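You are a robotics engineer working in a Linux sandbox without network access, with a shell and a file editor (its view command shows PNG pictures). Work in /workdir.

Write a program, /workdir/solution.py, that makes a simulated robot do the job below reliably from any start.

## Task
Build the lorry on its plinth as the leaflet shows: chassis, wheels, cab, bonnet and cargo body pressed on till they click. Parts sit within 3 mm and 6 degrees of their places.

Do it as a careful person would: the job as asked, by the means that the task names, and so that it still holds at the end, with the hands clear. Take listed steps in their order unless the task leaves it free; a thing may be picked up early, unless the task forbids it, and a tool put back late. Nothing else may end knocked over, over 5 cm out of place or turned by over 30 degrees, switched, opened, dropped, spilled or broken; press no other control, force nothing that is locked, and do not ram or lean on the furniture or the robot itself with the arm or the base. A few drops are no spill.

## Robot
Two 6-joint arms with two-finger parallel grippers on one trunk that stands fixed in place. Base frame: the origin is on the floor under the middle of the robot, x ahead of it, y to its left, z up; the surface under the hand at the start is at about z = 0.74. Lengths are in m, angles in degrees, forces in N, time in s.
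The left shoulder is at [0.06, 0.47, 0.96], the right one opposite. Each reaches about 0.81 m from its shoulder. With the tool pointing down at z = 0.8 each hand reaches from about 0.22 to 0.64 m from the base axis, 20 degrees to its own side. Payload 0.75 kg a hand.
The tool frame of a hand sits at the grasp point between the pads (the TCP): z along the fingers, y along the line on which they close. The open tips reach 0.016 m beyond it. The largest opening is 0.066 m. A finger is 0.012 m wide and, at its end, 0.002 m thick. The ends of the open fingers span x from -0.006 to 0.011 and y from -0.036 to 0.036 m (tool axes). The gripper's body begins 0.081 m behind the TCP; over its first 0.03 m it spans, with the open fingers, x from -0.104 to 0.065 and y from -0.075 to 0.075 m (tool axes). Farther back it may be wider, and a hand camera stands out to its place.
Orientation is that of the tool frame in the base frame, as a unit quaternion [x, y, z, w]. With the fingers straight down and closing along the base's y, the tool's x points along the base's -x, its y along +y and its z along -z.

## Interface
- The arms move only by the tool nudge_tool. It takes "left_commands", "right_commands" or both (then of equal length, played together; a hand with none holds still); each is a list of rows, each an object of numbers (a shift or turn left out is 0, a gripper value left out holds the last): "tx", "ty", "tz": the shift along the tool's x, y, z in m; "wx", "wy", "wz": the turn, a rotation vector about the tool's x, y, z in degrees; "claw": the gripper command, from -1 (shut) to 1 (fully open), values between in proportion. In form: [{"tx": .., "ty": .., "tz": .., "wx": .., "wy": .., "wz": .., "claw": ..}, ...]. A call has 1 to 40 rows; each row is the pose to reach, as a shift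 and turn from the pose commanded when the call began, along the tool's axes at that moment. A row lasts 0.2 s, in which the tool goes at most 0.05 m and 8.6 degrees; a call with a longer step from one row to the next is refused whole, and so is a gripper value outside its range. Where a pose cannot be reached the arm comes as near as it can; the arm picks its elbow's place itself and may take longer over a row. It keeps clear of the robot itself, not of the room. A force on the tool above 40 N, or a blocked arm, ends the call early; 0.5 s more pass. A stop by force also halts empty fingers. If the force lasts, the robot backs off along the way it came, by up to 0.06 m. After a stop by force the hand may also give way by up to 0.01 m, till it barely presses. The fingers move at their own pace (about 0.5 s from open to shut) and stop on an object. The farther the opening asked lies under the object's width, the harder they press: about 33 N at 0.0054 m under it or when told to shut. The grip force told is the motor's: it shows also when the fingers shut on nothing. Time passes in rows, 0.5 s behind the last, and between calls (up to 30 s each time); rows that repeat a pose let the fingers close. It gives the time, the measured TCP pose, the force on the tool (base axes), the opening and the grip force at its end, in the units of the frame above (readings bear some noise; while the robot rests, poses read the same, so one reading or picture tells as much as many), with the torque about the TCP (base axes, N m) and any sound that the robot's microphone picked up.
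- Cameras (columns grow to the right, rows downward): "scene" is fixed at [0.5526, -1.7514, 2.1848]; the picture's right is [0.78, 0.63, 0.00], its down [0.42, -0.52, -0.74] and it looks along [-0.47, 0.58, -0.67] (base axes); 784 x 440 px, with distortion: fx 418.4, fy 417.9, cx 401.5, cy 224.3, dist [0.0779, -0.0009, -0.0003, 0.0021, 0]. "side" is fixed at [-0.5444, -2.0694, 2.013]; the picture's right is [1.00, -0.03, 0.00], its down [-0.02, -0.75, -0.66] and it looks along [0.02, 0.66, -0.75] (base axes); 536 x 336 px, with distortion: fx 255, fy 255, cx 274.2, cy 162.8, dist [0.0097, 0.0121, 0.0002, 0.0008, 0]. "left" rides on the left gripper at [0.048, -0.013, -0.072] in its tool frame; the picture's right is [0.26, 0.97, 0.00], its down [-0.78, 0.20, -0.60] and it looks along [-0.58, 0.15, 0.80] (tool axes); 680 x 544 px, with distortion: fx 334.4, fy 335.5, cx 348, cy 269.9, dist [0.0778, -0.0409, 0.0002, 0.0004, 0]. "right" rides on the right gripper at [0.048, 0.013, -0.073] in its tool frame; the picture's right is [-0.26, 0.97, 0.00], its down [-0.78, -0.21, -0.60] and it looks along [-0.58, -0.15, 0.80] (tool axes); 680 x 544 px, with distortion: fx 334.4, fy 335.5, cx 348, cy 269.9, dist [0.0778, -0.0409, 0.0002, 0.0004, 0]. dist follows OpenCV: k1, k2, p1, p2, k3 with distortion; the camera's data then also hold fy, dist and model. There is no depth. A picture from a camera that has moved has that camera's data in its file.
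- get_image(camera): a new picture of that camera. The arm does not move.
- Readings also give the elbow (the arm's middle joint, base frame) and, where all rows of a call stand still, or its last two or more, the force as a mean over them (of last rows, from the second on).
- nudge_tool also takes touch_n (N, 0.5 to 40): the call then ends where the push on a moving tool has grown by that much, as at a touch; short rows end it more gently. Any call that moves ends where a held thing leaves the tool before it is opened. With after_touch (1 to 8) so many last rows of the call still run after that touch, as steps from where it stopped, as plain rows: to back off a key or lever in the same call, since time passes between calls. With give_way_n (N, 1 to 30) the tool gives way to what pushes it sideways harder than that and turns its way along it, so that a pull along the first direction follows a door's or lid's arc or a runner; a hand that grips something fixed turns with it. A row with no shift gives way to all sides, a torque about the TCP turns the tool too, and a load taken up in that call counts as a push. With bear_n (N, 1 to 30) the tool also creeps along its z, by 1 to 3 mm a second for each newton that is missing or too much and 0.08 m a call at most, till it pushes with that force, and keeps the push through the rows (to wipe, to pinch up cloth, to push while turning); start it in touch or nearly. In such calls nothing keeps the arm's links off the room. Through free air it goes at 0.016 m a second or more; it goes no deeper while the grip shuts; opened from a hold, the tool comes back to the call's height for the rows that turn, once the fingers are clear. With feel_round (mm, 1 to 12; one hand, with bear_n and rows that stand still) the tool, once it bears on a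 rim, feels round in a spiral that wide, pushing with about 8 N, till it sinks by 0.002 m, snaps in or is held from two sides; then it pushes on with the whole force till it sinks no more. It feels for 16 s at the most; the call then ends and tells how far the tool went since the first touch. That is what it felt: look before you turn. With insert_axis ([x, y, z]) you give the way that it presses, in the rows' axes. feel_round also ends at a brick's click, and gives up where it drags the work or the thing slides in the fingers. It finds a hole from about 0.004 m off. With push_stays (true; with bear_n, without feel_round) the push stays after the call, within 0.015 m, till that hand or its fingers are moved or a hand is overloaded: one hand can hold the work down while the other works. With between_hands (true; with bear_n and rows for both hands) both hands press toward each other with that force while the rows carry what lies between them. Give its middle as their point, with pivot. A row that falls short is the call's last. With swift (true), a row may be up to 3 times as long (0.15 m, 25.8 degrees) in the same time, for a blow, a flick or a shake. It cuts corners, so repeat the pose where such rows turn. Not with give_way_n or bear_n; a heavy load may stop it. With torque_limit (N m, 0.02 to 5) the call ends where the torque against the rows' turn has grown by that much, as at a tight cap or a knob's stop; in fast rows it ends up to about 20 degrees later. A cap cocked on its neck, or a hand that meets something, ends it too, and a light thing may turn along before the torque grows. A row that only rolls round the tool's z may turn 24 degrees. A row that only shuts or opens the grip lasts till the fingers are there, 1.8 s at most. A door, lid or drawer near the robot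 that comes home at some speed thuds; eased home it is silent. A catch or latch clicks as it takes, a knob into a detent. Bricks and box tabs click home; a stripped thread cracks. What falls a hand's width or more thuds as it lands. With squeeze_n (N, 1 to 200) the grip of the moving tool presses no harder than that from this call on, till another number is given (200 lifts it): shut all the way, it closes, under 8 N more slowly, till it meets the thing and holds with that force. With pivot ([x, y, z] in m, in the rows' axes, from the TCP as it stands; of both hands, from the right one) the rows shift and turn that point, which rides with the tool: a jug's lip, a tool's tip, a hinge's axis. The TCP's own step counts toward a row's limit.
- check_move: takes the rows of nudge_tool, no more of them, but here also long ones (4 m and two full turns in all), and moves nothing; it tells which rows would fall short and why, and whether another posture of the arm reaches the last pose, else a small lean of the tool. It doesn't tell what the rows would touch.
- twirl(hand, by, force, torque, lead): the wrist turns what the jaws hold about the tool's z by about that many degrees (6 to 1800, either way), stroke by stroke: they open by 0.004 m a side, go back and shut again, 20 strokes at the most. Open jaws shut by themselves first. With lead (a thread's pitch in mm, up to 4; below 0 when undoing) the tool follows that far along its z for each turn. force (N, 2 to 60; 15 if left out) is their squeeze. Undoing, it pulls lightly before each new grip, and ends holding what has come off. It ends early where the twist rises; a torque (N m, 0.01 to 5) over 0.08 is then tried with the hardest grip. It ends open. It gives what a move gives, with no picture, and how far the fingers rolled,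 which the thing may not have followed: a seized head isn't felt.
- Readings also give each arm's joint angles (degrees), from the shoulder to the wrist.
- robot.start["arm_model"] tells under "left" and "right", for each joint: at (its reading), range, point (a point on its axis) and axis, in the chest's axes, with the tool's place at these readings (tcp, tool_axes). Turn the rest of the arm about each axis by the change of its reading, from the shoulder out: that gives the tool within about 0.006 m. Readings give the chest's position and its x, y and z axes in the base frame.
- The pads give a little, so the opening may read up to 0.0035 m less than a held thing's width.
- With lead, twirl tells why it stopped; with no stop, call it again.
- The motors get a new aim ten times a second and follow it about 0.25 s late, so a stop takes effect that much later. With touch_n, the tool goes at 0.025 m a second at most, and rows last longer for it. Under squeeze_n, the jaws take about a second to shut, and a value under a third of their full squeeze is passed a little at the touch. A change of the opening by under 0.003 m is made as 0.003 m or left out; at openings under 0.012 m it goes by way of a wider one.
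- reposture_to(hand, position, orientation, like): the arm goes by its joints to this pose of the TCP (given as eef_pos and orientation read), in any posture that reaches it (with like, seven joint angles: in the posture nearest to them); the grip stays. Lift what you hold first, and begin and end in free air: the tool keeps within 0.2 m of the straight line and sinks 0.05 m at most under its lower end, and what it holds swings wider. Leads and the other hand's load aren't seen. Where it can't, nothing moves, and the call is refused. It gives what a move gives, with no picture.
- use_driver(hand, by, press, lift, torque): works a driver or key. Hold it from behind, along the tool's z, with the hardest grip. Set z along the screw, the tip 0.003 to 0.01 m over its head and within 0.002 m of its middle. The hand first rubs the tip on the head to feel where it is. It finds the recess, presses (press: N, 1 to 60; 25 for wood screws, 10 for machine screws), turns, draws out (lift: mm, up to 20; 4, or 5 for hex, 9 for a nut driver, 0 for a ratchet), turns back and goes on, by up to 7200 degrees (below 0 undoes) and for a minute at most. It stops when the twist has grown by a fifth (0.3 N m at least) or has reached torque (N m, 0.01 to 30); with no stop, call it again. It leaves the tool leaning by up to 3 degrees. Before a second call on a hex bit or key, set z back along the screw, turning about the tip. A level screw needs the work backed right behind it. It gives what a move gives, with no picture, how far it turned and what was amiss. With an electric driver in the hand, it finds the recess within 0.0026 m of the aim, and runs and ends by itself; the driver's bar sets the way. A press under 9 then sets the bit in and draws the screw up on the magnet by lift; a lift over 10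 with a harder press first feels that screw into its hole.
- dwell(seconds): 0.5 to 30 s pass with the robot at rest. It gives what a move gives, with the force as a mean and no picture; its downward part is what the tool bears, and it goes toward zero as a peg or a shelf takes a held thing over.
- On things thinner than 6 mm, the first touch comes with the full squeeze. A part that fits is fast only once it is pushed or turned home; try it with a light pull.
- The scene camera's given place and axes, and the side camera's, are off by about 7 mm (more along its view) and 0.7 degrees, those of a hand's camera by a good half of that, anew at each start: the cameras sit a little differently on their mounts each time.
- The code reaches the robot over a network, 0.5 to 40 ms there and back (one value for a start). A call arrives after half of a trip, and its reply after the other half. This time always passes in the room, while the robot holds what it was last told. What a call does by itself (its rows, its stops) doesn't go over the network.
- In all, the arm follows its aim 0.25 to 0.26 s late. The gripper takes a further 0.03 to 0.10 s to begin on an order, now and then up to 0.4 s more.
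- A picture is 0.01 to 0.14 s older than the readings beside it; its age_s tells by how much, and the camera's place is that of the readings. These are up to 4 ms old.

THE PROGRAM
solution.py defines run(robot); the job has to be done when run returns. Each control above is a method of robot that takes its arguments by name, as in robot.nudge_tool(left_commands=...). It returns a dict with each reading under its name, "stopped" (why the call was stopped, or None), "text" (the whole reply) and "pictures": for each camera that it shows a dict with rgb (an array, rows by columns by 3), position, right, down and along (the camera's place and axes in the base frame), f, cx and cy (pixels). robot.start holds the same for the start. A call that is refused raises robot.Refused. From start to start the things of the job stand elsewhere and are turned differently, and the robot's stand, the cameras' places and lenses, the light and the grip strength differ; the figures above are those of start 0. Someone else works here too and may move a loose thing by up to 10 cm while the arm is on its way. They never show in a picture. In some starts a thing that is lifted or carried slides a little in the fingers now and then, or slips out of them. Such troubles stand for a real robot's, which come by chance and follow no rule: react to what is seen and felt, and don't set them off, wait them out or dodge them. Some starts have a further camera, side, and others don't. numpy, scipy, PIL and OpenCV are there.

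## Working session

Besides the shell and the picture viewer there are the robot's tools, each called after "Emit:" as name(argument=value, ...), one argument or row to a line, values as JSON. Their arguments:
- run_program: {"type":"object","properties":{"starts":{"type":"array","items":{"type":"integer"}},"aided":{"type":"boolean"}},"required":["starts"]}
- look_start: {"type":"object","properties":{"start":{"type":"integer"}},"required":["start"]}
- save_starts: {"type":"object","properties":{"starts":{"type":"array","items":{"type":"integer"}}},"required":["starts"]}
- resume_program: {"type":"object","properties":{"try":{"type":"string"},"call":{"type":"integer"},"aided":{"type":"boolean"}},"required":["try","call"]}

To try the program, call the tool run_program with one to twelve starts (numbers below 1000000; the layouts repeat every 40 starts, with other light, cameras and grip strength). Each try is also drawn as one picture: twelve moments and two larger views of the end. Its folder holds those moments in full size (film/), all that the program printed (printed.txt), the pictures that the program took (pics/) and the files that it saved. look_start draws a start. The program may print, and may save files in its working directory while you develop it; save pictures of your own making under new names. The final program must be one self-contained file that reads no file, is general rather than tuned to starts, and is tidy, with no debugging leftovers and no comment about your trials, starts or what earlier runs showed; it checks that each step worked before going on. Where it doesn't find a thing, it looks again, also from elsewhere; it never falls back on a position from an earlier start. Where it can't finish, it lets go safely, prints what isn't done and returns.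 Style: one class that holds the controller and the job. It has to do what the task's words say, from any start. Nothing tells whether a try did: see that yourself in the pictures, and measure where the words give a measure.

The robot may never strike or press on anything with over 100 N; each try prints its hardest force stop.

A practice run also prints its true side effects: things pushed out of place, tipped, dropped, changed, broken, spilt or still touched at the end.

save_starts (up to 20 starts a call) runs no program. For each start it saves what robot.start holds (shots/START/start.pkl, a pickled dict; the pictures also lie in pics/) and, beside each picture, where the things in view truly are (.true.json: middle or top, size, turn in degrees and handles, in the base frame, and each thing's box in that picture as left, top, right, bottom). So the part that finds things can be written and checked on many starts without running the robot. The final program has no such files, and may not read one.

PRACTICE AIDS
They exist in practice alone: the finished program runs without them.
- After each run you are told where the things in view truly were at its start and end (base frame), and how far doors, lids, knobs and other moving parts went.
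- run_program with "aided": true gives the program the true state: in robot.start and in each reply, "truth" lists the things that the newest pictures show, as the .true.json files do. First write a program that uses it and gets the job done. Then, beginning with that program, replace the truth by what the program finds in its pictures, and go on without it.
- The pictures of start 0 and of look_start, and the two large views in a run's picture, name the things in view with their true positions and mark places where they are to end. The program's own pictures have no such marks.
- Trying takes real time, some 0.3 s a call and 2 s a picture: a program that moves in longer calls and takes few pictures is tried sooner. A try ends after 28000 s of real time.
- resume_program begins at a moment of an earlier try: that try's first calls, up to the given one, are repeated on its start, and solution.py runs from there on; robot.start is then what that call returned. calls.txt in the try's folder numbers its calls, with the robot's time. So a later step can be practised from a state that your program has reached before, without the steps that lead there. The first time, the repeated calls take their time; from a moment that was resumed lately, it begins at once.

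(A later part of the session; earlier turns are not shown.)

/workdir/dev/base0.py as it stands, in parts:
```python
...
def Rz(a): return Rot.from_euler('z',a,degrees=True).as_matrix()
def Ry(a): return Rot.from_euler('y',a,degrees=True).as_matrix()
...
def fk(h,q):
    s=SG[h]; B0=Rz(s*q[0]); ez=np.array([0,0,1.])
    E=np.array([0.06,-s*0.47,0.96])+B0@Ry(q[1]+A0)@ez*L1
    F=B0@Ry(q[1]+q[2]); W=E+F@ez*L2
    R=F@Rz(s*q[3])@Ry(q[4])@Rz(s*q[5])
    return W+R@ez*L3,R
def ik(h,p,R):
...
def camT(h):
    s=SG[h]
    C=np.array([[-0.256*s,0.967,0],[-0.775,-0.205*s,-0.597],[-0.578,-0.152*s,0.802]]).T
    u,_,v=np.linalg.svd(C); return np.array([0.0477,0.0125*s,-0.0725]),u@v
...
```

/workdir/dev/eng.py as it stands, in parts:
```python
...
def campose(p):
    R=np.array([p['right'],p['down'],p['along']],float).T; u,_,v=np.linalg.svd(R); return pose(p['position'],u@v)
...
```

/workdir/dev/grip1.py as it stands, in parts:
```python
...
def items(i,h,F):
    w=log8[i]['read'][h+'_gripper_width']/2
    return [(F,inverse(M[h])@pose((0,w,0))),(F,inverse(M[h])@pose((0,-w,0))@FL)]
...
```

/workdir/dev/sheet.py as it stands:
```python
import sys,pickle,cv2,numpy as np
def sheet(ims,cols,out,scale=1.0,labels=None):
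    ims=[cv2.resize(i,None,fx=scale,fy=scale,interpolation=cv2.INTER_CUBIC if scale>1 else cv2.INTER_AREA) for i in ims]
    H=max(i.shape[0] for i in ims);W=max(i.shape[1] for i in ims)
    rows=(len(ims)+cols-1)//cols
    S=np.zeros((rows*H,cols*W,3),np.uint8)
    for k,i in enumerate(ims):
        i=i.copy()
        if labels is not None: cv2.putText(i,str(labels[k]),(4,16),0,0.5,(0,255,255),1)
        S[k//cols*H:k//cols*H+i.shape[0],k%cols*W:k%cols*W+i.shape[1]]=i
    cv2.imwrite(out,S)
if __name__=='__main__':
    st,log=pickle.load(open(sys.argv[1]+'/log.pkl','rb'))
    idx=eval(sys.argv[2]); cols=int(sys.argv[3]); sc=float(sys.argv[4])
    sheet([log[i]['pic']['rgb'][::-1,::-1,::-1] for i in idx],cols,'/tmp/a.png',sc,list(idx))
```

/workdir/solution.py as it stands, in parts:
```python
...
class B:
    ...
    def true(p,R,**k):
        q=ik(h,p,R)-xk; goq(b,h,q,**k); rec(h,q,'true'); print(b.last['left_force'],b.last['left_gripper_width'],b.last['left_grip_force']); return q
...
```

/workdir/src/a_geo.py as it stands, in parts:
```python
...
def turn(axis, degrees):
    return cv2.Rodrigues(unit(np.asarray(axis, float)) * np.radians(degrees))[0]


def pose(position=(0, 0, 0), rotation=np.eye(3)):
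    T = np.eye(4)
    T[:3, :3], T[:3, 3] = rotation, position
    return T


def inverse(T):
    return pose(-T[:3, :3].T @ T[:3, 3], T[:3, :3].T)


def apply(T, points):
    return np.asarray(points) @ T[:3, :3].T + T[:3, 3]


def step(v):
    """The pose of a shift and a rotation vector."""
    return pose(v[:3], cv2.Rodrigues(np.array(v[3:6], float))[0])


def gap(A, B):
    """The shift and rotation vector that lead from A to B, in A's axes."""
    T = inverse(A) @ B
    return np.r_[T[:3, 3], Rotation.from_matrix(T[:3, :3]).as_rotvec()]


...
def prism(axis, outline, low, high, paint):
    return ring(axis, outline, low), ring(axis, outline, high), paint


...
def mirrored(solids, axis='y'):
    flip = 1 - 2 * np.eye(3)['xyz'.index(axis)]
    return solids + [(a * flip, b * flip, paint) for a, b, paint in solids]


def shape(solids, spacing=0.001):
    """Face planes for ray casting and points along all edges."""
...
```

View /tmp/a.png

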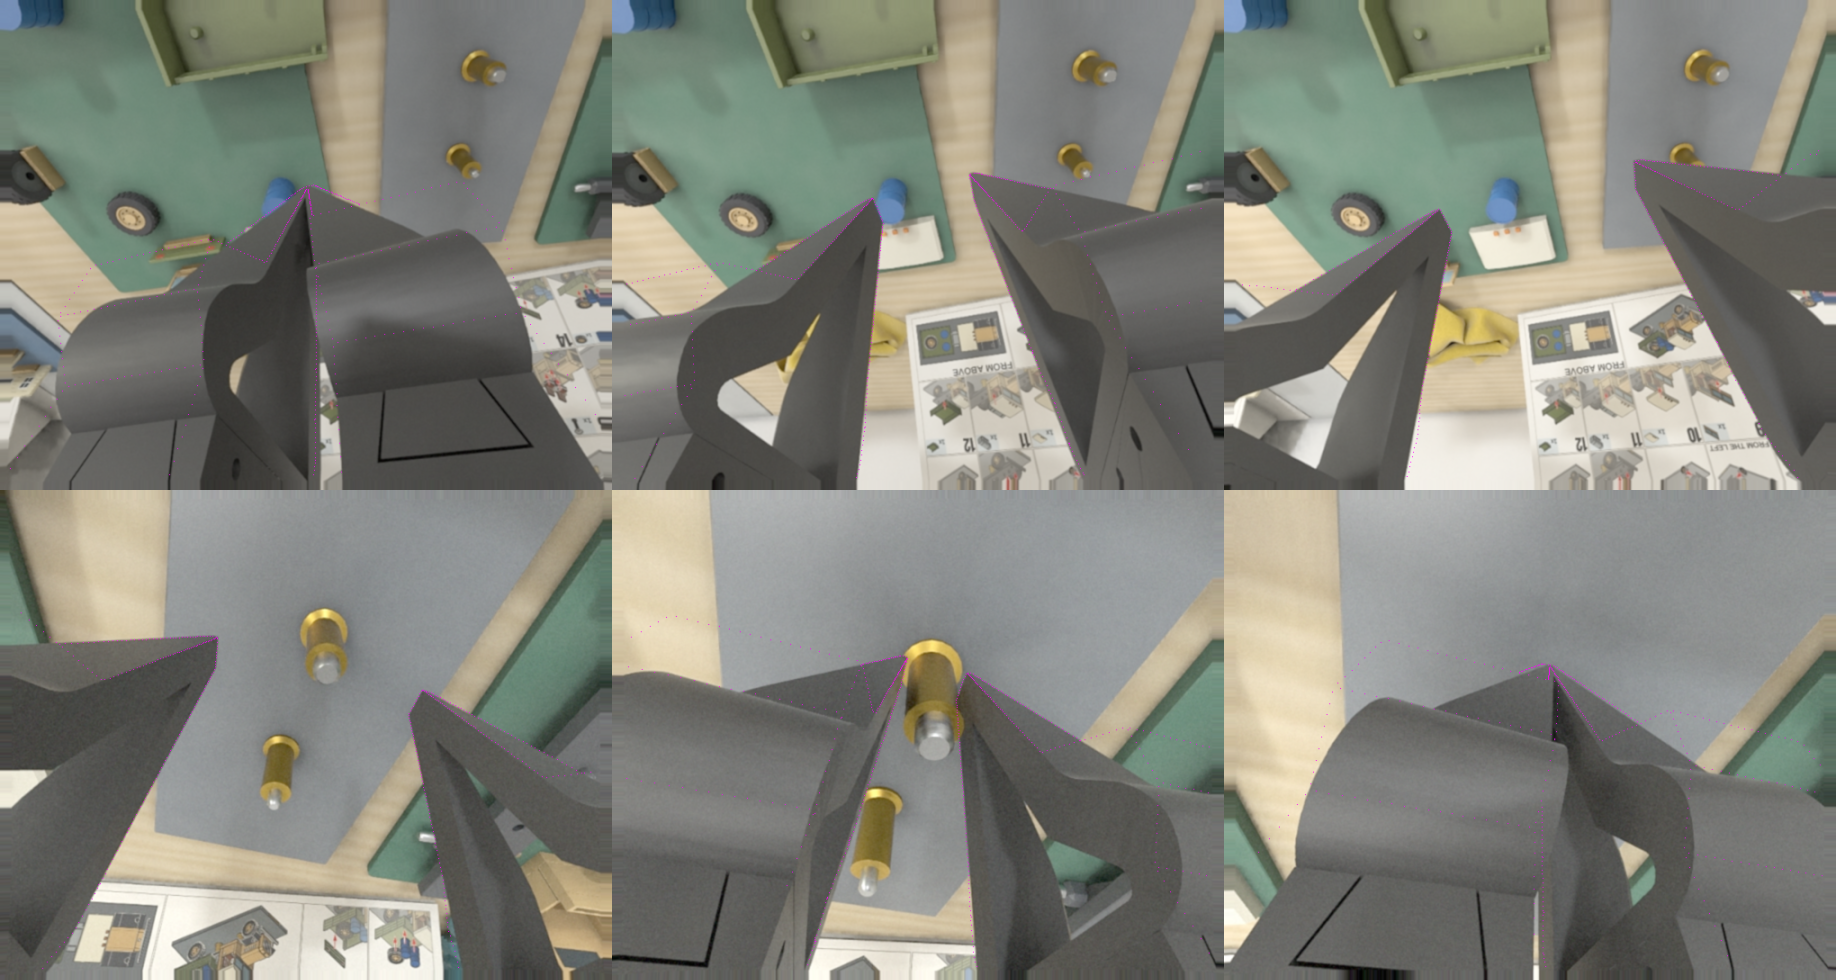

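```bash
cd /workdir
python3 - <<'E'
import pickle,sys,numpy as np
sys.path.insert(0,'/workdir/dev'); import base0
from scipy.optimize import least_squares
np.set_printoptions(linewidth=200,suppress=True,precision=2)
jl=pickle.load(open('/workdir/runs/008_start5/jl.pkl','rb'))
st,log=pickle.load(open('runs/008_start5/log.pkl','rb')); p=log[3]['pic']; print({k:repr(list(map(float,p[k]))) for k in ('position','right')}, repr(jl[3][3]['left_eef_pos']),jl[3][3]['left_orientation'])
print(st['arm_model']['left'] if 0 else '')
def el(h,q): return np.array([0.06,.47,.96])+base0.Rz(-q[0])@base0.Ry(q[1]+11.31)@[0,0,.30594]
for tag,h,qc,r in jl[:28]:
    qr=np.delete(r['left_joint angles'],2); Rr=base0.Rot.from_quat(r['left_orientation']).as_matrix()
    def f(q):
        p,R=base0.fk(h,q); return np.r_[(q-qr)/.05,(p-r['left_eef_pos'])/1e-4,(el(h,q)-r['left_elbow'])/1e-4,base0.Rot.from_matrix(R.T@Rr).as_rotvec(degrees=True)/.06]
    s=least_squares(f,qr); print('%.1f'%(qc[0]-jl[0][2][0]),s.x-jl[0][2],s.x-qc,np.array(r.get('left_mean force',r['left_force'])),r['left_ft_torque'],'%.1f'%s.cost)
E
```

```text
{'position': '[0.3624, 0.2415, 1.0911]', 'right': '[0.8122, 0.1438, -0.5654]'} [0.382, 0.2447, 0.9321] [-0.003, 0.999, 0.011, -0.039]

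0.0 [-0.13 -0.01  0.94 -0.13  0.3  -0.16] [-0.13 -0.01  0.94 -0.13  0.3  -0.16] [-2.9  2.  -1.6] [0.09, 0.08, -0.02] 40.6
0.5 [0.38 0.63 0.96 0.4  0.09 0.17] [-0.12  0.13  0.46 -0.1  -0.41 -0.33] [-1.1  1.3  2. ] [0.03, 0.05, 0.02] 33.0
1.0 [1.08 1.23 0.95 0.81 0.79 1.12] [ 0.08  0.23 -0.05 -0.19 -0.21  0.12] [0.6 0.3 0.5] [-0.07, -0.09, 0.04] 5.7
1.5 [1.32 1.75 1.24 1.56 1.41 1.12] [-0.18  0.25 -0.26  0.06 -0.09 -0.38] [0.5 0.4 1.5] [-0.06, -0.11, 0.0] 4.4
2.0 [1.9  2.2  1.84 1.94 1.75 2.09] [-0.1   0.2  -0.16 -0.06 -0.25  0.09] [1.  0.4 0.9] [-0.02, -0.08, -0.03] 18.0
2.5 [2.39 2.91 2.08 2.42 2.46 2.34] [-0.11  0.41 -0.42 -0.08 -0.04 -0.16] [ 0.4 -0.4  1.5] [0.01, -0.07, -0.01] 7.1
2.0 [2.27 2.91 2.1  2.15 2.16 2.32] [0.27 0.91 0.1  0.15 0.16 0.32] [-0.3 -1.  -0.1] [0.07, 0.08, 0.01] 12.8
1.5 [1.69 2.93 2.07 1.5  1.71 1.72] [0.19 1.43 0.57 0.   0.21 0.22] [-2.3  0.9 -0.8] [0.07, 0.07, 0.03] 8.5
1.0 [1.28 2.89 1.7  0.98 1.34 1.51] [ 0.28  1.89  0.7  -0.02  0.34  0.51] [-0.8  1.2 -1.8] [0.06, 0.09, 0.01] 18.0
0.5 [0.78 2.91 0.94 0.58 1.1  0.7 ] [0.28 2.41 0.44 0.08 0.6  0.2 ] [ 0.   0.1 -1.5] [0.03, 0.09, 0.04] 8.1
0.0 [0.21 2.05 0.8  0.07 0.19 0.18] [0.21 2.05 0.8  0.07 0.19 0.18] [ 1.  -0.7 -2. ] [0.07, 0.07, -0.03] 21.3
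-0.5 [-0.31  1.66  0.14 -0.5  -0.19 -0.18] [ 0.19  2.16  0.64 -0.    0.31  0.32] [ 0.3  0.3 -0.9] [0.04, 0.1, 0.01] 29.8
-1.0 [-0.94  1.14 -0.36 -0.83 -0.73 -1.07] [ 0.06  2.14  0.64  0.17  0.27 -0.07] [ 0.9 -1.  -0.5] [0.05, 0.11, -0.01] 13.6
-1.5 [-1.45  0.65 -0.7  -1.26 -1.28 -1.56] [ 0.05  2.15  0.8   0.24  0.22 -0.06] [ 0.4 -0.4 -2.1] [0.03, 0.1, 0.03] 26.9
-1.4 [-1.46  0.61 -0.84 -1.24 -1.4  -1.57] [-0.06  2.01  0.56  0.16 -0.   -0.17] [-1.2  0.8 -2. ] [-0.1, -0.07, 0.06] 23.8
-1.2 [-1.29  0.6  -0.89 -1.26 -1.38 -1.38] [-0.09  1.8   0.31 -0.06 -0.18 -0.18] [ 2.  -0.9  0.1] [0.02, 0.05, 0.03] 16.2
-1.0 [-1.22  0.53 -0.82 -0.98 -1.34 -1.39] [-0.22  1.53  0.18  0.02 -0.34 -0.39] [ 1.9 -1.3 -0.9] [-0.01, -0.11, -0.03] 25.1
-0.8 [-0.99  0.46 -0.63 -0.88 -1.19 -1.19] [-0.19  1.26  0.17 -0.08 -0.39 -0.39] [ 2.8 -1.   1.3] [-0.02, -0.01, -0.02] 28.4
-0.6 [-0.73  0.49 -0.68 -0.83 -0.8  -0.44] [-0.13  1.09 -0.08 -0.23 -0.2   0.16] [2.2 0.1 0.1] [-0.02, -0.06, 0.01] 18.2
-0.4 [-0.61  0.47 -0.32 -0.3  -0.76 -0.3 ] [-0.21  0.87  0.08  0.1  -0.36  0.1 ] [ 2.1 -1.1  0.2] [-0.05, -0.08, 0.0] 7.6
-0.2 [-0.29  0.53 -0.32 -0.35 -0.3  -0.41] [-0.09  0.73 -0.12 -0.15 -0.1  -0.21] [ 1.5 -0.3  0.3] [-0.07, -0.1, 0.01] 17.4
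0.0 [-0.16  0.46 -0.09  0.03 -0.13 -0.3 ] [-0.16  0.46 -0.09  0.03 -0.13 -0.3 ] [ 0.7 -1.   0.7] [-0.08, -0.09, 0.01] 14.2
0.2 [0.17 0.51 0.04 0.02 0.16 0.08] [-0.03  0.31 -0.16 -0.18 -0.04 -0.12] [0.2 0.4 0.6] [-0.07, -0.08, -0.01] 22.5
0.4 [0.24 0.76 0.18 0.42 0.32 0.15] [-0.16  0.36 -0.22  0.02 -0.08 -0.25] [ 0.9 -0.2  0.7] [-0.01, -0.11, 0.01] 19.6
0.5 [0.31 0.75 0.46 0.43 0.31 0.19] [-0.19  0.25 -0.04 -0.07 -0.19 -0.31] [ 0.5 -0.9  0.9] [-0.03, 0.03, 0.01] 23.4
0.6 [0.53 0.84 0.6  0.4  0.32 0.34] [-0.07  0.24  0.   -0.2  -0.28 -0.26] [0.7 0.2 0.7] [0.02, -0.07, -0.01] 6.4
0.6 [0.59 0.87 0.71 0.41 0.27 0.42] [-0.01  0.27  0.11 -0.19 -0.33 -0.18] [-0.15  0.44  0.7 ] [-0.04, -0.06, -0.03] 9.3
0.6 [0.61 0.88 0.76 0.39 0.29 0.38] [ 0.01  0.28  0.16 -0.21 -0.31 -0.22] [-0.26  0.22  0.64] [-0.01, -0.07, 0.0] 14.5
```

```bash
cd /workdir && python3 - <<'E'
import pickle,sys,numpy as np
sys.path.insert(0,'/workdir/dev'); import base0
from eng import *
from scipy.optimize import least_squares
np.set_printoptions(linewidth=200,suppress=True,precision=2)
jl=pickle.load(open('/workdir/runs/008_start5/jl.pkl','rb'))
p0=np.array(jl[0][3]['left_eef_pos'])
for tag,h,qc,r in jl[:28]:
    q=base0.ik(h,r['left_eef_pos'],base0.Rot.from_quat(r['left_orientation']).as_matrix()); print('%.1f'%(qc[0]-jl[0][2][0]),q-jl[0][2],(np.array(r['left_eef_pos'])-p0)*1e3,(np.array(r['left_elbow'])-jl[0][3]['left_elbow'])*1e3) if tag!='x' else 0
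st,log=pickle.load(open('runs/007_start5/log.pkl','rb'))
for h in ('left','right'):
    L=[l for l in log if l['hand']==h]
    M=[inverse(pose(l['read'][h+'_eef_pos'],Rotation.from_quat(l['read'][h+'_orientation']).as_matrix()))@campose(l['pic']) for l in L]
    c,C=base0.camT(h); G=np.array([gap(pose(c,C),m) for m in M])*([1e3]*3+[57.3]*3); print(h,G.mean(0),G.std(0))
    Mm=pose(c,C)@step(G.mean(0)/([1e3]*3+[57.3]*3)); print(Mm.round(5))
    Q=np.array([base0.ik(h,*(lambda T:(T[:3,3],T[:3,:3]))(campose(l['pic'])@inverse(Mm))) for l in L])
    print('quant',[round(abs(np.exp(2j*np.pi*Q[:,j]/(360/4096)).mean()),2) for j in range(6)])
    print('vs joints',(Q-np.array([np.delete(l['read'][h+'_joint angles'],2) for l in L])).std(0),(Q-np.array([np.delete(l['read'][h+'_joint angles'],2) for l in L])).mean(0))
E
```

```text
0.0 [-0.2   0.01  0.94 -0.02  0.29 -0.19] [0. 0. 0.] [0. 0. 0.]
0.5 [0.37 0.63 0.99 0.42 0.03 0.12] [-2.6 -4.8 -4.6] [ 2.1 -1.8 -2.2]
1.0 [1.09 1.21 0.97 0.79 0.77 1.18] [-8.3 -8.5 -8.4] [ 4.  -4.9 -3.2]
1.5 [1.32 1.74 1.25 1.55 1.41 1.17] [-13.9  -9.7 -13.2] [ 5.9 -6.9 -4.2]
2.0 [1.95 2.17 1.89 1.88 1.69 2.14] [-20.8 -11.5 -18.9] [ 7.3 -8.8 -5.1]
2.5 [2.4  2.85 2.16 2.41 2.36 2.41] [-27.1 -13.  -24.4] [  9.  -12.   -7.1]
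2.0 [2.24 2.85 2.2  2.18 2.06 2.32] [-25.3 -12.  -24.7] [  9.  -12.   -7.1]
1.5 [1.73 2.82 2.2  1.44 1.57 1.82] [-20.5  -8.1 -24.8] [ 10.2 -10.7  -7.1]
1.0 [1.25 2.85 1.77 1.01 1.25 1.49] [-15.   -6.2 -23.2] [ 10.1 -10.   -7.1]
0.5 [0.8  2.86 1.   0.54 1.04 0.74] [ -8.3  -5.1 -19.9] [11.2 -8.9 -7.2]
0.0 [0.18 2.08 0.77 0.1  0.23 0.26] [ -1.4  -2.7 -13.6] [ 8.1 -5.9 -5. ]
-0.5 [-0.35  1.71  0.1  -0.47 -0.17 -0.2 ] [ 5.9 -0.8 -7.9] [ 7.  -3.9 -4. ]
-1.0 [-0.94  1.16 -0.37 -0.81 -0.72 -1.03] [12.6  1.3 -1.7] [ 6.  -0.8 -3. ]
-1.5 [-1.43  0.62 -0.64 -1.32 -1.36 -1.47] [18.5  3.7  3.6] [ 4.2  1.  -2.2]
-1.4 [-1.47  0.55 -0.75 -1.24 -1.5  -1.54] [19.4  3.2  4.7] [ 4.2  1.  -2.2]
-1.2 [-1.29  0.56 -0.85 -1.24 -1.41 -1.36] [18.9  2.   5.1] [ 4.2  1.  -2.2]
-1.0 [-1.17  0.51 -0.78 -1.08 -1.39 -1.29] [17.8  1.   5.1] [ 4.2  1.2 -1. ]
-0.8 [-0.93  0.52 -0.69 -1.   -1.14 -1.07] [15.6  0.   4.5] [ 3.4  1.1 -0.9]
-0.6 [-0.74  0.5  -0.66 -0.81 -0.84 -0.38] [13.6 -1.   4.5] [ 3.   0.  -1.1]
-0.4 [-0.62  0.45 -0.27 -0.29 -0.82 -0.31] [10.5 -2.1  2.9] [ 3.   0.  -1.1]
-0.2 [-0.27  0.45 -0.22 -0.4  -0.4  -0.38] [ 7.9 -3.   2.6] [ 3.  -0.9 -1.1]
0.0 [-0.17  0.47 -0.09  0.03 -0.13 -0.3 ] [ 5.4 -3.9  1.8] [ 2.2 -1.  -1.2]
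0.2 [0.16 0.48 0.1  0.02 0.09 0.03] [ 2.7 -4.9  0.8] [ 2.2 -1.7 -1. ]
0.4 [0.28 0.69 0.3  0.36 0.16 0.28] [ 0.5 -5.8 -1.6] [ 3.1 -1.9 -2.4]
0.5 [0.34 0.67 0.58 0.39 0.14 0.22] [-1.  -5.5 -2.9] [ 3.1 -1.9 -2.4]
0.6 [0.52 0.77 0.71 0.43 0.17 0.38] [-2.4 -6.2 -4.2] [ 3.1 -3.  -2.1]
0.6 [0.6  0.87 0.74 0.39 0.21 0.47] [-2.9 -6.4 -5. ] [ 3.1 -3.  -2.1]
0.6 [0.63 0.94 0.72 0.36 0.31 0.4 ] [-3.2 -6.3 -5.4] [ 3.1 -3.  -2.1]
left [-0.15 -0.4  -0.73  0.06  0.02 -0.  ] [0.5  0.47 0.33 0.07 0.06 0.05]
[[ 0.26 -0.78 -0.58  0.05]
 [ 0.97  0.21  0.15 -0.01]
 [ 0.   -0.6   0.8  -0.07]
 [ 0.    0.    0.    1.  ]]
quant [np.float64(0.1), np.float64(0.1), np.float64(0.22), np.float64(0.06), np.float64(0.16), np.float64(0.11)]
vs joints [0.03 0.04 0.07 0.06 0.07 0.05] [ 0.   -0.17  0.24  0.06 -0.02  0.03]
right [ 0.19  0.11 -1.3   0.06 -0.04  0.01] [0.4  0.41 0.3  0.08 0.06 0.06]
[[-0.26 -0.78 -0.58  0.05]
 [ 0.97 -0.21 -0.15  0.01]
 [ 0.   -0.6   0.8  -0.07]
 [ 0.    0.    0.    1.  ]]
quant [np.float64(0.09), np.float64(0.21), np.float64(0.02), np.float64(0.14), np.float64(0.12), np.float64(0.05)]
vs joints [0.04 0.07 0.12 0.08 0.09 0.1 ] [ 0.05 -0.09  0.07  0.01  0.08  0.1 ]
```

```bash
cd /workdir
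cat > src/b_parts.py <<'E'


# ---------------------------------------------------------------- the kit (millimetres; x to the lorry's rear, z up)

# Log brightness and two log colour ratios of each paint, and how much light and shade spread them.
PALETTE = dict(
    mat=(4.5, -0.31, -0.02, 0.45, 0.07, 0.09), wood=(5.1, 0.09, -0.30, 0.35, 0.06, 0.09),
    slate=(4.8, -0.03, 0.03, 0.4, 0.06, 0.08), brass=(4.3, 0.21, -1.0, 0.6, 0.12, 0.35),
    steel=(5.2, 0.0, -0.05, 0.6, 0.08, 0.1), black=(4.2, -0.02, 0.0, 0.5, 0.07, 0.09),
    hole=(3.5, -0.04, -0.1, 0.45, 0.15, 0.25), tan=(4.9, 0.17, -0.5, 0.5, 0.07, 0.11),
    floor=(4.3, 0.22, -0.55, 0.5, 0.08, 0.13), glass=(4.8, -0.17, 0.1, 0.45, 0.07, 0.12),
    red=(4.6, 0.85, -0.53, 0.5, 0.2, 0.18), grey=(4.8, -0.05, 0.02, 0.45, 0.06, 0.09),
    leather=(4.3, 0.38, -0.44, 0.5, 0.1, 0.12), olive=(4.3, -0.08, -0.4, 0.5, 0.06, 0.13),
    blue=(4.4, -0.44, 0.65, 0.5, 0.1, 0.17), cream=(5.25, 0.01, -0.14, 0.35, 0.06, 0.09),
    amber=(4.75, 0.41, -0.74, 0.5, 0.2, 0.25), stand=(4.4, 0.16, -0.5, 0.5, 0.08, 0.13),
    tyre=(3.9, 0.0, -0.02, 0.45, 0.07, 0.09), grille=(4.1, 0.03, -0.22, 0.55, 0.1, 0.2),
    finger=(3.8, 0.0, -0.02, 0.5, 0.07, 0.09))
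PAINTS = list(PALETTE)
TONES, SPREADS = np.array(list(PALETTE.values()), np.float32).reshape(-1, 2, 3).transpose(1, 0, 2)


def span(half, middle=0.0):
    return middle - half, middle + half


def peg(at, radius, low, high, paint):
    return [rod('z', at, radius, low, high - 1.5, paint), rod('z', at, radius, high - 1.5, high, paint, radius - 0.8)]


def hole(at, radius, level):
    return rod('z', at, radius, level - 0.02, level + 0.02, 'hole')


def bevelled(a, b, top, bottom=0.01):
    """The outline of a rectangle with its upper and lower corners cut."""
    return [(a[0] + bottom, b[0]), (a[1] - bottom, b[0]), (a[1], b[0] + bottom), (a[1], b[1] - top),
            (a[1] - top, b[1]), (a[0] + top, b[1]), (a[0], b[1] - top), (a[0], b[0] + bottom)]


def mat_solids(side):
    """A parts mat with its wheel cradles and, on the right, the slotted holders."""
    solids = [prism('z', bevelled(span(165), span(165), 4.7, 4.7), 0, 8, 'mat')]
    for offset in (-1, 1):
        solids += [box(span(21, x), span(1.9, 128.2 * side + 11.7 * offset), (8, 25.4), 'stand') for x in CRADLES]
        solids += [box(span(2.8, x + 5.8 * offset), span(30, -18), (8, 16.7), 'stand') for x in HOLDERS if side < 0]
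    return solids


def kit_solids():
    kit = {}
    kit['plinth'] = [box(span(155), span(72), (0, 11.7), 'slate')]
    for x, radius in ((-34.8, 4.7), (40.4, 3.3)):
        kit['plinth'] += [rod('z', (x, 0), 10.7, 11.7, 16.3, 'brass', 8), rod('z', (x, 0), 7.9, 16.3, 48, 'brass')]
        kit['plinth'] += peg((x, 0), radius, 48, 57, 'steel')
    kit['chassis'] = [box((-138.4, 144), span(19.9), (14.2, 24), 'black'),
                      box((-144, -138.4), span(43.7), (14.8, 22.8), 'black'), hole((-33, 0), 5.2, 24), hole((42, 0), 3.7, 24)]
    for x in (-98.1, 87.4):
        kit['chassis'] += [prism('y', bevelled(span(7, x), span(7, 7.6), 3.5, 3.5), -30.3, 30.3, 'black'),
                           rod('y', (x, 7.6), 3.3, -44.2, 44.2, 'steel')]
    for x, y, radius in ((-130.3, 12, 2.8), (-130.3, -12, 2.8), (-106.2, 0, 3.3), (-82.1, 0, 2.3), (-47.9, 0, 3.3),
                         (-11.9, 0, 2.3), (13.1, 12, 2.8), (13.1, -12, 2.8), (62.1, 0, 3.3), (122.2, 0, 2.3)):
        kit['chassis'].append(rod('z', (x, y), radius, 24, 32, 'black', radius - 0.4))
    kit['wheel'] = [rod('z', (0, 0), 25.9, -6.6, 6.6, 'tyre'), rod('z', (0, 0), 15.2, 9, 9.15, 'tan'), hole((0, 0), 4, -9.1)]
    kit['wheel'] += mirrored([rod('z', (0, 0), 25.9, 6.6, 9.1, 'tyre', 23)], 'z')
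    kit['radiator'] = [prism('x', bevelled(span(22), (0, 44.2), 6.1), -6.1, 6.1, 'tan'), rod('z', (0, 0), 2.9, 44, 46.8, 'steel'),
                       box(span(6.12), span(18), (6.6, 37.3), 'grille')]
    kit['engine'] = [box(span(21.9), span(12.9), (0, 24.1), 'grey'), box((-20.1, 7.8), span(9), (24.1, 30.3), 'red'),
                     rod('z', (15.3, 0), 6, 24.1, 35, 'black')]
    kit['cab'] = [box(span(29.9), span(45.9), (0, 8.8), 'tan'), box((-20.9, 26.6), span(43.1), (1, 8.9), 'floor'),
                  box((-30, -20.9), span(46), (0.1, 43.9), 'tan'), box((26.6, 30), span(46), (0.1, 72), 'tan'),
                  box((-27.7, -23.3), span(42.3), (43, 43.92), 'floor'), box((26.58, 30.02), span(22), (50.1, 64.1), 'black'),
                  hole((-18.8, 0), 3.4, 8.9), hole((17, 0), 2.5, 8.9), rod('z', (-11.8, -20.9), 2.4, 8.9, 18, 'black')]
    kit['cab'] += mirrored([box(span(29), (43.1, 46.05), (0.1, 35.9), 'tan'), box((18.3, 29.9), (38.1, 45.9), (0.1, 71.9), 'tan'),
                            rod('z', (23.6, 40.1), 2.4, 71.9, 79, 'tan'), rod('z', (11.8, 14.8), 2, 8.9, 17.5, 'floor'),
                            rod('z', (11.8, 26.8), 2, 8.9, 17.5, 'floor')])
    kit['bonnet'] = [prism('x', bevelled(span(23.4), (43.7, 50), 6.2), -28.3, 35.3, 'tan')]
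    kit['bonnet'] += mirrored([box((-28.3, 35.3), (20.4, 23.4), (0, 43.7), 'tan'), box((-28.2, 35.2), (17, 20.4), (6, 43.7), 'tan'),
                               rod('x', (40, 27.7), 5.2, -21.9, -15, 'black', 3), rod('x', (40, 27.7), 5, -22.2, -21.9, 'steel')])
    for (x0, z0), (x1, z1) in (((-35, 12.2), (-23, 22.2)), ((-23, 22.2), (19.1, 22.2)), ((19.1, 22.2), (35.2, 7.1))):
        kit['bonnet'] += mirrored([prism('y', [(x0, z0), (x1, z1), (x1, z1 - 2.5), (x0, z0 - 2.5)], 23.4, 52.1, 'black')])
    kit['steering'] = [rod('z', (0, 0), 7.4, 0, 3.2, 'black'), rod('z', (0, 0), 4.6, 3.2, 36, 'black')]
    for k in range(12):
        corners = [turn(Z, 30 * (k + j))[:2, 0] * radius for j, radius in ((0, 8), (0, 11.9), (1, 11.9), (1, 8))]
        kit['steering'].append(prism('z', corners, 36, 38.3, 'black'))
    kit['seat'] = [box(span(12), span(12.7), (0, 9.7), 'black'), prism('y', bevelled(span(12), (9.7, 15.5), 2), -13, 13, 'leather'),
                   prism('y', bevelled((5.1, 12), (13, 44), 1.9), -12.2, 12.2, 'leather')]
    kit['windscreen'] = [box(span(2), span(42), (0, 38), 'tan')] + mirrored([box(span(2.02), (1.7, 37.9), (15, 35.1), 'glass')])
    kit['roof'] = [prism('x', [(-46, 0), (46, 0), (46, 8.2), (42.3, 11.6), (15.1, 13.6), (-15.1, 13.6), (-42.3, 11.6), (-46, 8.2)],
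                         -29, 29, 'cream')] + [box((-28.2, -22.2), span(2.9, y), (12.6, 16), 'amber') for y in (-13, 0, 13)]
    kit['tank'] = [box(span(8.6), span(18.9), (0, 10), 'black'), prism('y', bevelled(span(9.9), (9.4, 31), 3.7, 3.7), -28, 28, 'grey')]
    kit['tank'] += mirrored([prism('y', bevelled(span(10.1), (9.2, 31.2), 3.8, 3.8), 15.5, 18.6, 'black')])
    kit['cargo'] = [box(span(60), span(49.9), (12.3, 15.9), 'olive'), box((-60.01, -56.1), span(50.01), (12.3, 48), 'olive'),
                    box(span(48), span(20), (0, 12.3), 'olive')] + peg((20, 0), 3.4, 15.9, 29.2, 'steel')
    kit['cargo'] += mirrored([box(span(59.9), (46.4, 50), (12.3, 40.1), 'olive'), box((49, 51.9), (42.2, 46.4), (15.9, 40), 'olive'),
                              box((56.7, 59.8), (42.2, 46.4), (15.9, 40), 'olive')] + peg((-35, 22), 3.6, 15.9, 26.1, 'olive'))
    kit['drum'] = [rod('z', (0, 0), 14.2, 0, 42.4, 'blue'), hole((0, 0), 4, 0)]
    kit['tailgate'] = [box(span(2), span(46), (0, 26), 'olive')] + mirrored([box(span(2.02), (27.9, 38.2), (17.4, 23.4), 'red')])
    return kit


CRADLES, HOLDERS = (-118.1, -28), (98.3, 140.3)
ROUND = ('wheel', 'steering', 'drum')
REVERSIBLE = ('radiator', 'windscreen', 'tank', 'tailgate')
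CLICKING = ('chassis', 'wheel', 'cab', 'bonnet', 'cargo')

# The leaflet's steps: part, its place on the plinth, its turn about x there, and the depth to which it engages.
STEPS = [('chassis', (-1.7, 0, 33.8), 0, 9),
         ('wheel', (-99.8, 39.8, 41.4), -90, 13.5), ('wheel', (85.7, 39.8, 41.4), -90, 13.5),
         ('wheel', (-99.8, -39.8, 41.4), 90, 13.5), ('wheel', (85.7, -39.8, 41.4), 90, 13.5),
         ('radiator', (-132, 0, 57.8), 0, 8), ('engine', (-95.9, 0, 57.8), 0, 8), ('cab', (-30.7, 0, 57.8), 0, 8),
         ('bonnet', (-96.8, 0, 51.8), 0, 50), ('steering', (-42.5, -20.9, 66.7), 0, 9),
         ('seat', (-18.9, -20.8, 66.7), 0, 9), ('seat', (-18.9, 20.8, 66.7), 0, 9), ('windscreen', (-56.2, 0, 91.8), 0, 10),
         ('roof', (-30.2, 0, 129.8), 0, 7), ('tank', (11.4, 0, 57.8), 0, 8), ('cargo', (90.4, 0, 57.8), 0, 8),
         ('drum', (55.4, 22, 73.7), 0, 10), ('drum', (55.4, -22, 73.7), 0, 10), ('wheel', (110.4, 0, 82.8), 0, 13),
         ('tailgate', (144.7, 0, 73.7), 0, 24)]

# Where each part can be pinched: the point between the fingertips, the closing axis, the width and a cost.
PINCHES = dict(
    chassis=[((x, 0, 18), Y, 39.8, abs(x + 4) / 20) for x in (-24, -4, 16)],
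    wheel=[((0, 0, z), Y, 51.8, z / 4) for z in (0, 2)],
    radiator=[((0, 0, 30), X, 12.2, 0), ((0, 0, 28), Y, 44, 0.3)],
    engine=[((0, 0, 15), Y, 25.8, 0), ((0, 0, 15), X, 43.8, 0.3)],
    cab=[((0, 0, 35), X, 60, 0), ((-25.5, 0, 34), X, 9.1, 0.6), ((28.3, 0, 62), X, 3.4, 1.5),
         ((-2, 44.5, 28), Y, 3, 1.5), ((-2, -44.5, 28), Y, 3, 1.5), ((0, 32, 34), X, 60, 2), ((0, -32, 34), X, 60, 2)],
    bonnet=[((4, 0, 35), Y, 46.8, 0)],
    steering=[((0, 0, 35.5), Y, 23.5, 0), ((0, 0, 20), Y, 9.2, 1)],
    seat=[((8.5, 0, 35), Y, 24.4, 0), ((0, 0, 9), Y, 26, 0.5), ((8.5, 0, 33), X, 6.9, 0.5), ((0, 0, 7), X, 24, 0.5)],
    windscreen=[((0, y, 29), X, 4, abs(y) / 40) for y in (-24, 0, 24)],
    roof=[((0, y, 6.5), X, 58, abs(y) / 30) for y in (-20, 0, 20)],
    tank=[((x, 0, 21), Y, 56, abs(x) / 10) for x in (-3, 0, 3)] + [((0, 0, 21), X, 19.8, 0)],
    cargo=[((-58, y, 37), X, 3.9, 0.2 + abs(y) / 40) for y in (-20, 0, 20)]
    + [((x, y, 29), Y, 3.6, abs(x) / 40) for x in (-25, 0, 25) for y in (-48.2, 48.2)],
    drum=[((0, 0, 30), Y, 28.4, 0), ((0, 0, 21), Y, 28.4, 0.3)],
    tailgate=[((0, y, 19), X, 4, abs(y) / 40) for y in (-20, 0, 20)])
E
cat > src/d_arm.py <<'E'


# ---------------------------------------------------------------- the arm (side 1 is the left one; degrees)

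TABLE = 0.74
UPPER_ARM, FOREARM, HAND, CRANK = 0.30594, 0.3, 0.1997, 11.31
JOINT_LOW, JOINT_HIGH = np.array([-100, -95, 22, -140, 9, -170]), np.array([120, 68, 165, 140, 122, 170])
FULL_OPENING = 0.066
PINCH_POINT = np.array([0.0036, 0, 0.012])


def about(axis, degrees):
    return Rotation.from_rotvec(np.multiply.outer(degrees, axis), degrees=True).as_matrix()


def forward(side, q):
    """The tool pose for one or many sets of joint angles, with each joint's axis and a point on it."""
    q = np.asarray(q, float)
    waist = about(Z, -side * q[..., 0])
    fore = waist @ about(Y, q[..., 1] + q[..., 2])
    rolled = fore @ about(Z, -side * q[..., 3])
    tool = np.tile(np.eye(4), q.shape[:-1] + (1, 1))
    tool[..., :3, :3] = rolled @ about(Y, q[..., 4]) @ about(Z, -side * q[..., 5])
    shoulder = np.zeros(q.shape[:-1] + (3,)) + [0.06, 0.47 * side, 0.96]
    elbow = shoulder + (waist @ about(Y, q[..., 1] + CRANK))[..., 2] * UPPER_ARM
    wrist = elbow + fore[..., 2] * FOREARM
    tool[..., :3, 3] = wrist + tool[..., :3, 2] * HAND
    axes = [-side * waist[..., 2], waist[..., 1], waist[..., 1], -side * fore[..., 2], rolled[..., 1], -side * tool[..., :3, 2]]
    return Record(tool=tool, axes=np.stack(axes, -2), points=np.stack([shoulder, shoulder, elbow, wrist, wrist, wrist], -2))


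def joints_for(side, T):
    """Joint angles for one or many tool poses; out of reach, the elbow comes out straight."""
    wrist = T[..., :3, 3] - T[..., :3, 2] * HAND - [0.06, 0.47 * side, 0.96]
    cosine = ((wrist ** 2).sum(-1) - UPPER_ARM ** 2 - FOREARM ** 2) / (2 * UPPER_ARM * FOREARM)
    bend = np.arccos(np.clip(cosine, -1, 1))
    waist = np.degrees(np.arctan2(wrist[..., 1], wrist[..., 0]))
    lift = np.degrees(np.arctan2(np.hypot(wrist[..., 0], wrist[..., 1]), wrist[..., 2])
                      - np.arctan2(FOREARM * np.sin(bend), UPPER_ARM + FOREARM * np.cos(bend)))
    M = np.swapaxes(about(Z, waist) @ about(Y, lift + np.degrees(bend)), -1, -2) @ T[..., :3, :3]
    roll, pitch, spin = np.degrees([np.arctan2(M[..., 1, 2], M[..., 0, 2]), np.arccos(np.clip(M[..., 2, 2], -1, 1)),
                                    np.arctan2(M[..., 2, 1], -M[..., 2, 0])])
    return np.stack([-side * waist, lift - CRANK, np.degrees(bend) + CRANK, -side * roll, pitch, -side * spin], -1)


def joint_room(q):
    return np.minimum(q - JOINT_LOW, JOINT_HIGH - q).min(-1)


def gravity_load(side, q):
    """The weight of the arm as a torque on each joint, per unit of the tool's reach."""
    chain = forward(side, q)
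    masses = np.stack([chain.points[..., 2, :], chain.points[..., 3, :], chain.tool[..., :3, 3]], -2)
    carried = np.array([[0, 0, 0], [1.5, 1.2, 0.6], [0, 1.2, 0.6], [0, 0, 3], [0, 0, 3], [0, 0, 0]])
    levers = carried @ masses - carried.sum(1)[:, None] * chain.points
    return (np.cross(levers, -Z) * chain.axes).sum(-1)


def camera_mount(side):
    u, _, v = np.linalg.svd(np.array([[0.257 * side, 0.9665, 0], [-0.775, 0.206 * side, -0.597], [-0.577, 0.153 * side, 0.802]]).T)
    return pose((0.0477, -0.0125 * side, -0.0725), u @ v)


def finger_solids():
    """One finger, with y counted outward from its tip's inner face."""
    cuts = [((-1.4, 8.6), (-0.1, 1.9), 15.7), ((-19.1, 17.9), (5, 23.3), -32), ((-26, 24.5), (6.5, 26), -41),
            ((-27, 27.5), (7, 26.5), -48), ((-24, 23), (7.5, 26.5), -55), ((-24, 23), (7.5, 26.5), -78)]
    rings = [box(x, y, (z, z), 'finger')[0] for x, y, z in cuts]
    return [(a, b, 'finger') for a, b in zip(rings, rings[1:])]


def hand_solids():
    """Rail, motor, housing, camera and wrist."""
    return [box((-27, 25), span(78), (-101, -77), 'finger'), box((-40, 20), span(22), (-135, -101), 'finger'),
            box((-112, -40), span(23), (-138, -95), 'finger'), box((36, 68), span(26), (-93, -77), 'finger'),
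            box((50, 68), span(26), (-77, -62), 'finger'), box(span(38), span(38), (-215, -135), 'finger')]


def skin(solids, spacing):
    """Points all over the faces of four-sided solids, in metres."""
    points = []
    for a, b, _ in solids:
        sizes = [max(np.linalg.norm(r[j] - r[0]) for r in (a, b)) for j in (1, 3)] + [np.linalg.norm(b[0] - a[0])]
        grid = np.stack(np.meshgrid(*[np.linspace(0, 1, int(size / spacing) + 2) for size in sizes]), -1).reshape(-1, 3)
        u, v, w = grid[(grid % 1 == 0).any(1)].T[..., None]
        low, high = (r[0] + u * (r[1] - r[0]) + v * (r[3] - r[0]) for r in (a, b))
        points.append(low + w * (high - low))
    return np.vstack(points) / 1000


def clearance(items, points, radii, limit):
    """For each set of balls (sets x balls x 3), the least gap to the (shape, pose) items, up to limit."""
    least = np.full(len(points), limit)
    flat, radii = points.reshape(-1, 3), np.tile(radii, len(points))
    pad = limit + radii.max()
    low, high = flat.min(0) - pad, flat.max(0) + pad
    for form, T in items:
        middle, half = apply(T, (form.low + form.high) / 2), np.abs(T[:3, :3]) @ (form.high - form.low) / 2
        if (middle - half > high).any() or (middle + half < low).any():
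            continue
        near = np.flatnonzero(np.abs(flat[:, 2] - middle[2]) < half[2] + limit + radii)
        near = near[(np.abs(flat[near, :2] - middle[:2]) < half[:2] + (limit + radii[near, None])).all(1)]
        local, reach = (flat[near] - T[:3, 3]) @ T[:3, :3], limit + radii[near, None]
        for planes, a, b in zip(form.planes, form.lows, form.highs) if len(near) else ():
            k = np.flatnonzero(((local + reach > a) & (local - reach < b)).all(1))
            gaps = (local[k] @ planes[:, :3].T - planes[:, 3]).max(1) - radii[near[k]]
            np.minimum.at(least, near[k] // points.shape[1], gaps)
    return least
E
python3 - <<'E'
import json,glob,numpy as np,pickle
P=[];
for s in range(40):
    st=pickle.load(open(f'/workdir/shots/{s}/start.pkl','rb')); P.append(st['left_eef_pos']+st['right_eef_pos']+st['left_joint angles']+st['right_joint angles'])
np.set_printoptions(linewidth=200,suppress=True,precision=2); P=np.array(P); print(P.min(0),P.max(0),sep='\n')
T={}
for s in range(40):
    seen={}
    for f in glob.glob(f'/workdir/shots/{s}/pics/*.true.json'):
        d=json.load(open(f)); d=d if isinstance(d,list) else d.get('things',d)
        for t in d: seen[(t['name'],tuple(t.get('middle',t.get('top'))))]=t
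    for (n,m),t in seen.items(): T.setdefault(n,[]).append((s,)+m)
print(t)
for n,v in T.items():
    v=np.array(v); print(n,len(v),v[:,1:].min(0),v[:,1:].max(0))
print([tuple(map(float,x)) for x in np.array(T['oil drum']) if x[2]<-0.37 or x[2]>0.0 or x[3]<0.762])
E
```

```text
[  0.26   0.29   0.98   0.29  -0.62   0.94  -0.1  -25.8    0.    84.    -0.1   73.2    0.   -23.8    3.5    0.    15.4   -0.2   69.4  -23.7 ]
[  0.46   0.47   1.08   0.41   0.04   1.06  31.9   10.9    0.   130.1    0.1   93.1   31.9   66.3   51.4    0.   106.6    0.1  117.3   66.2 ]Traceback (most recent call last):
  File "<stdin>", line 11, in <module>
TypeError: 'NoneType' object is not iterable
```

```bash
cd /workdir && f=$(ls shots/3/pics/*left.true.json); head -c 600 $f; cat > dev/truth.py <<'E'
import json,glob,numpy as np
def truth(s):
    seen={}
    for f in glob.glob(f'/workdir/shots/{s%40}/pics/*.true.json'):
        d=json.load(open(f))
        if isinstance(d,dict): d=next(v for v in d.values() if isinstance(v,list))
        for t in d or []: seen[(t['name'],tuple(t.get('middle',t.get('top'))))]=t
    return list(seen.values())
if __name__=='__main__':
    np.set_printoptions(linewidth=200,suppress=True,precision=3); T={}
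    for s in range(40):
        for t in truth(s): T.setdefault(t['name'],[]).append([s]+t.get('middle',t.get('top')))
    for n,v in T.items():
        v=np.array(v); print(n,len(v),v[:,1:].min(0),v[:,1:].max(0))
    print([tuple(map(float,x)) for x in np.array(T['oil drum']) if x[2]<-0.37 or x[2]>0.0 or x[3]<0.762])
E
python3 dev/truth.py
```

```text
{"time_s": 0.0, "things": [{"name": "slate plinth", "centre": [0.362, 0.045, 0.768], "size": [0.144, 0.31, 0.057], "yaw": -89.0, "tilt": 0, "foot_top_z": [0.74, 0.797]}, {"name": "lorry engine", "centre": [0.433, 0.502, 0.763], "size": [0.026, 0.044, 0.035], "yaw": -167.0, "tilt": 14, "foot_top_z": [0.74, 0.786], "box": [332, 208, 375, 243]}, {"name": "lorry radiator", "centre": [0.265, 0.483, 0.77], "size": [0.044, 0.012, 0.044], "yaw": -7.0, "tilt": 0, "foot_top_z": [0.748, 0.792], "box": [366, 22, 409, 90]}, {"name": "lorry seat", "centre": [0.443, 0.436, 0.77], "size": [0.026, 0.024, 0.044Traceback (most recent call last):
  File "/workdir/dev/truth.py", line 12, in <module>
    for t in truth(s): T.setdefault(t['name'],[]).append([s]+t.get('middle',t.get('top')))
             ~~~~~^^^
  File "/workdir/dev/truth.py", line 7, in truth
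    for t in d or []: seen[(t['name'],tuple(t.get('middle',t.get('top'))))]=t
                                      ~~~~~^^^^^^^^^^^^^^^^^^^^^^^^^^^^^^
TypeError: 'NoneType' object is not iterable
```

```bash
cd /workdir && sed -i "s/t.get('middle',t.get('top'))/t['centre']/g" dev/truth.py && python3 dev/truth.py
```

```text
slate plinth 40 [0.362 0.024 0.768] [0.564 0.108 0.768]
lorry engine 40 [0.231 0.298 0.761] [0.513 0.509 0.765]
lorry radiator 40 [0.261 0.295 0.746] [0.553 0.586 0.77 ]
lorry seat 79 [0.29  0.29  0.747] [0.605 0.58  0.77 ]
steering column 39 [0.297 0.288 0.749] [0.608 0.562 0.767]
lorry windscreen 40 [ 0.499 -0.278  0.767] [ 0.7   -0.176  0.767]
cab roof 40 [ 0.468 -0.15   0.756] [ 0.678 -0.057  0.756]
lorry fuel tank 40 [0.482 0.414 0.763] [0.682 0.493 0.763]
oil drum 78 [ 0.266 -0.445  0.754] [0.7   0.015 0.769]
tailgate 40 [ 0.457 -0.275  0.761] [ 0.658 -0.18   0.761]
lorry chassis 40 [0.358 0.188 0.764] [0.558 0.267 0.764]
lorry cab 40 [0.478 0.32  0.778] [0.678 0.385 0.787]
lorry bonnet 40 [0.326 0.328 0.773] [0.527 0.401 0.773]
cargo body 40 [ 0.272 -0.139  0.772] [ 0.472 -0.054  0.772]
lorry wheel 4 [0.292 0.453 0.774] [0.392 0.503 0.774]
[(6.0, 0.514, -0.039, 0.754), (12.0, 0.48, 0.015, 0.76), (14.0, 0.498, -0.045, 0.76), (15.0, 0.611, -0.391, 0.769), (21.0, 0.565, -0.397, 0.769), (22.0, 0.543, -0.375, 0.769), (24.0, 0.471, -0.041, 0.761), (26.0, 0.281, -0.392, 0.761), (29.0, 0.7, -0.379, 0.754), (32.0, 0.484, -0.379, 0.769), (33.0, 0.499, -0.401, 0.769), (34.0, 0.412, -0.445, 0.754)]
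```

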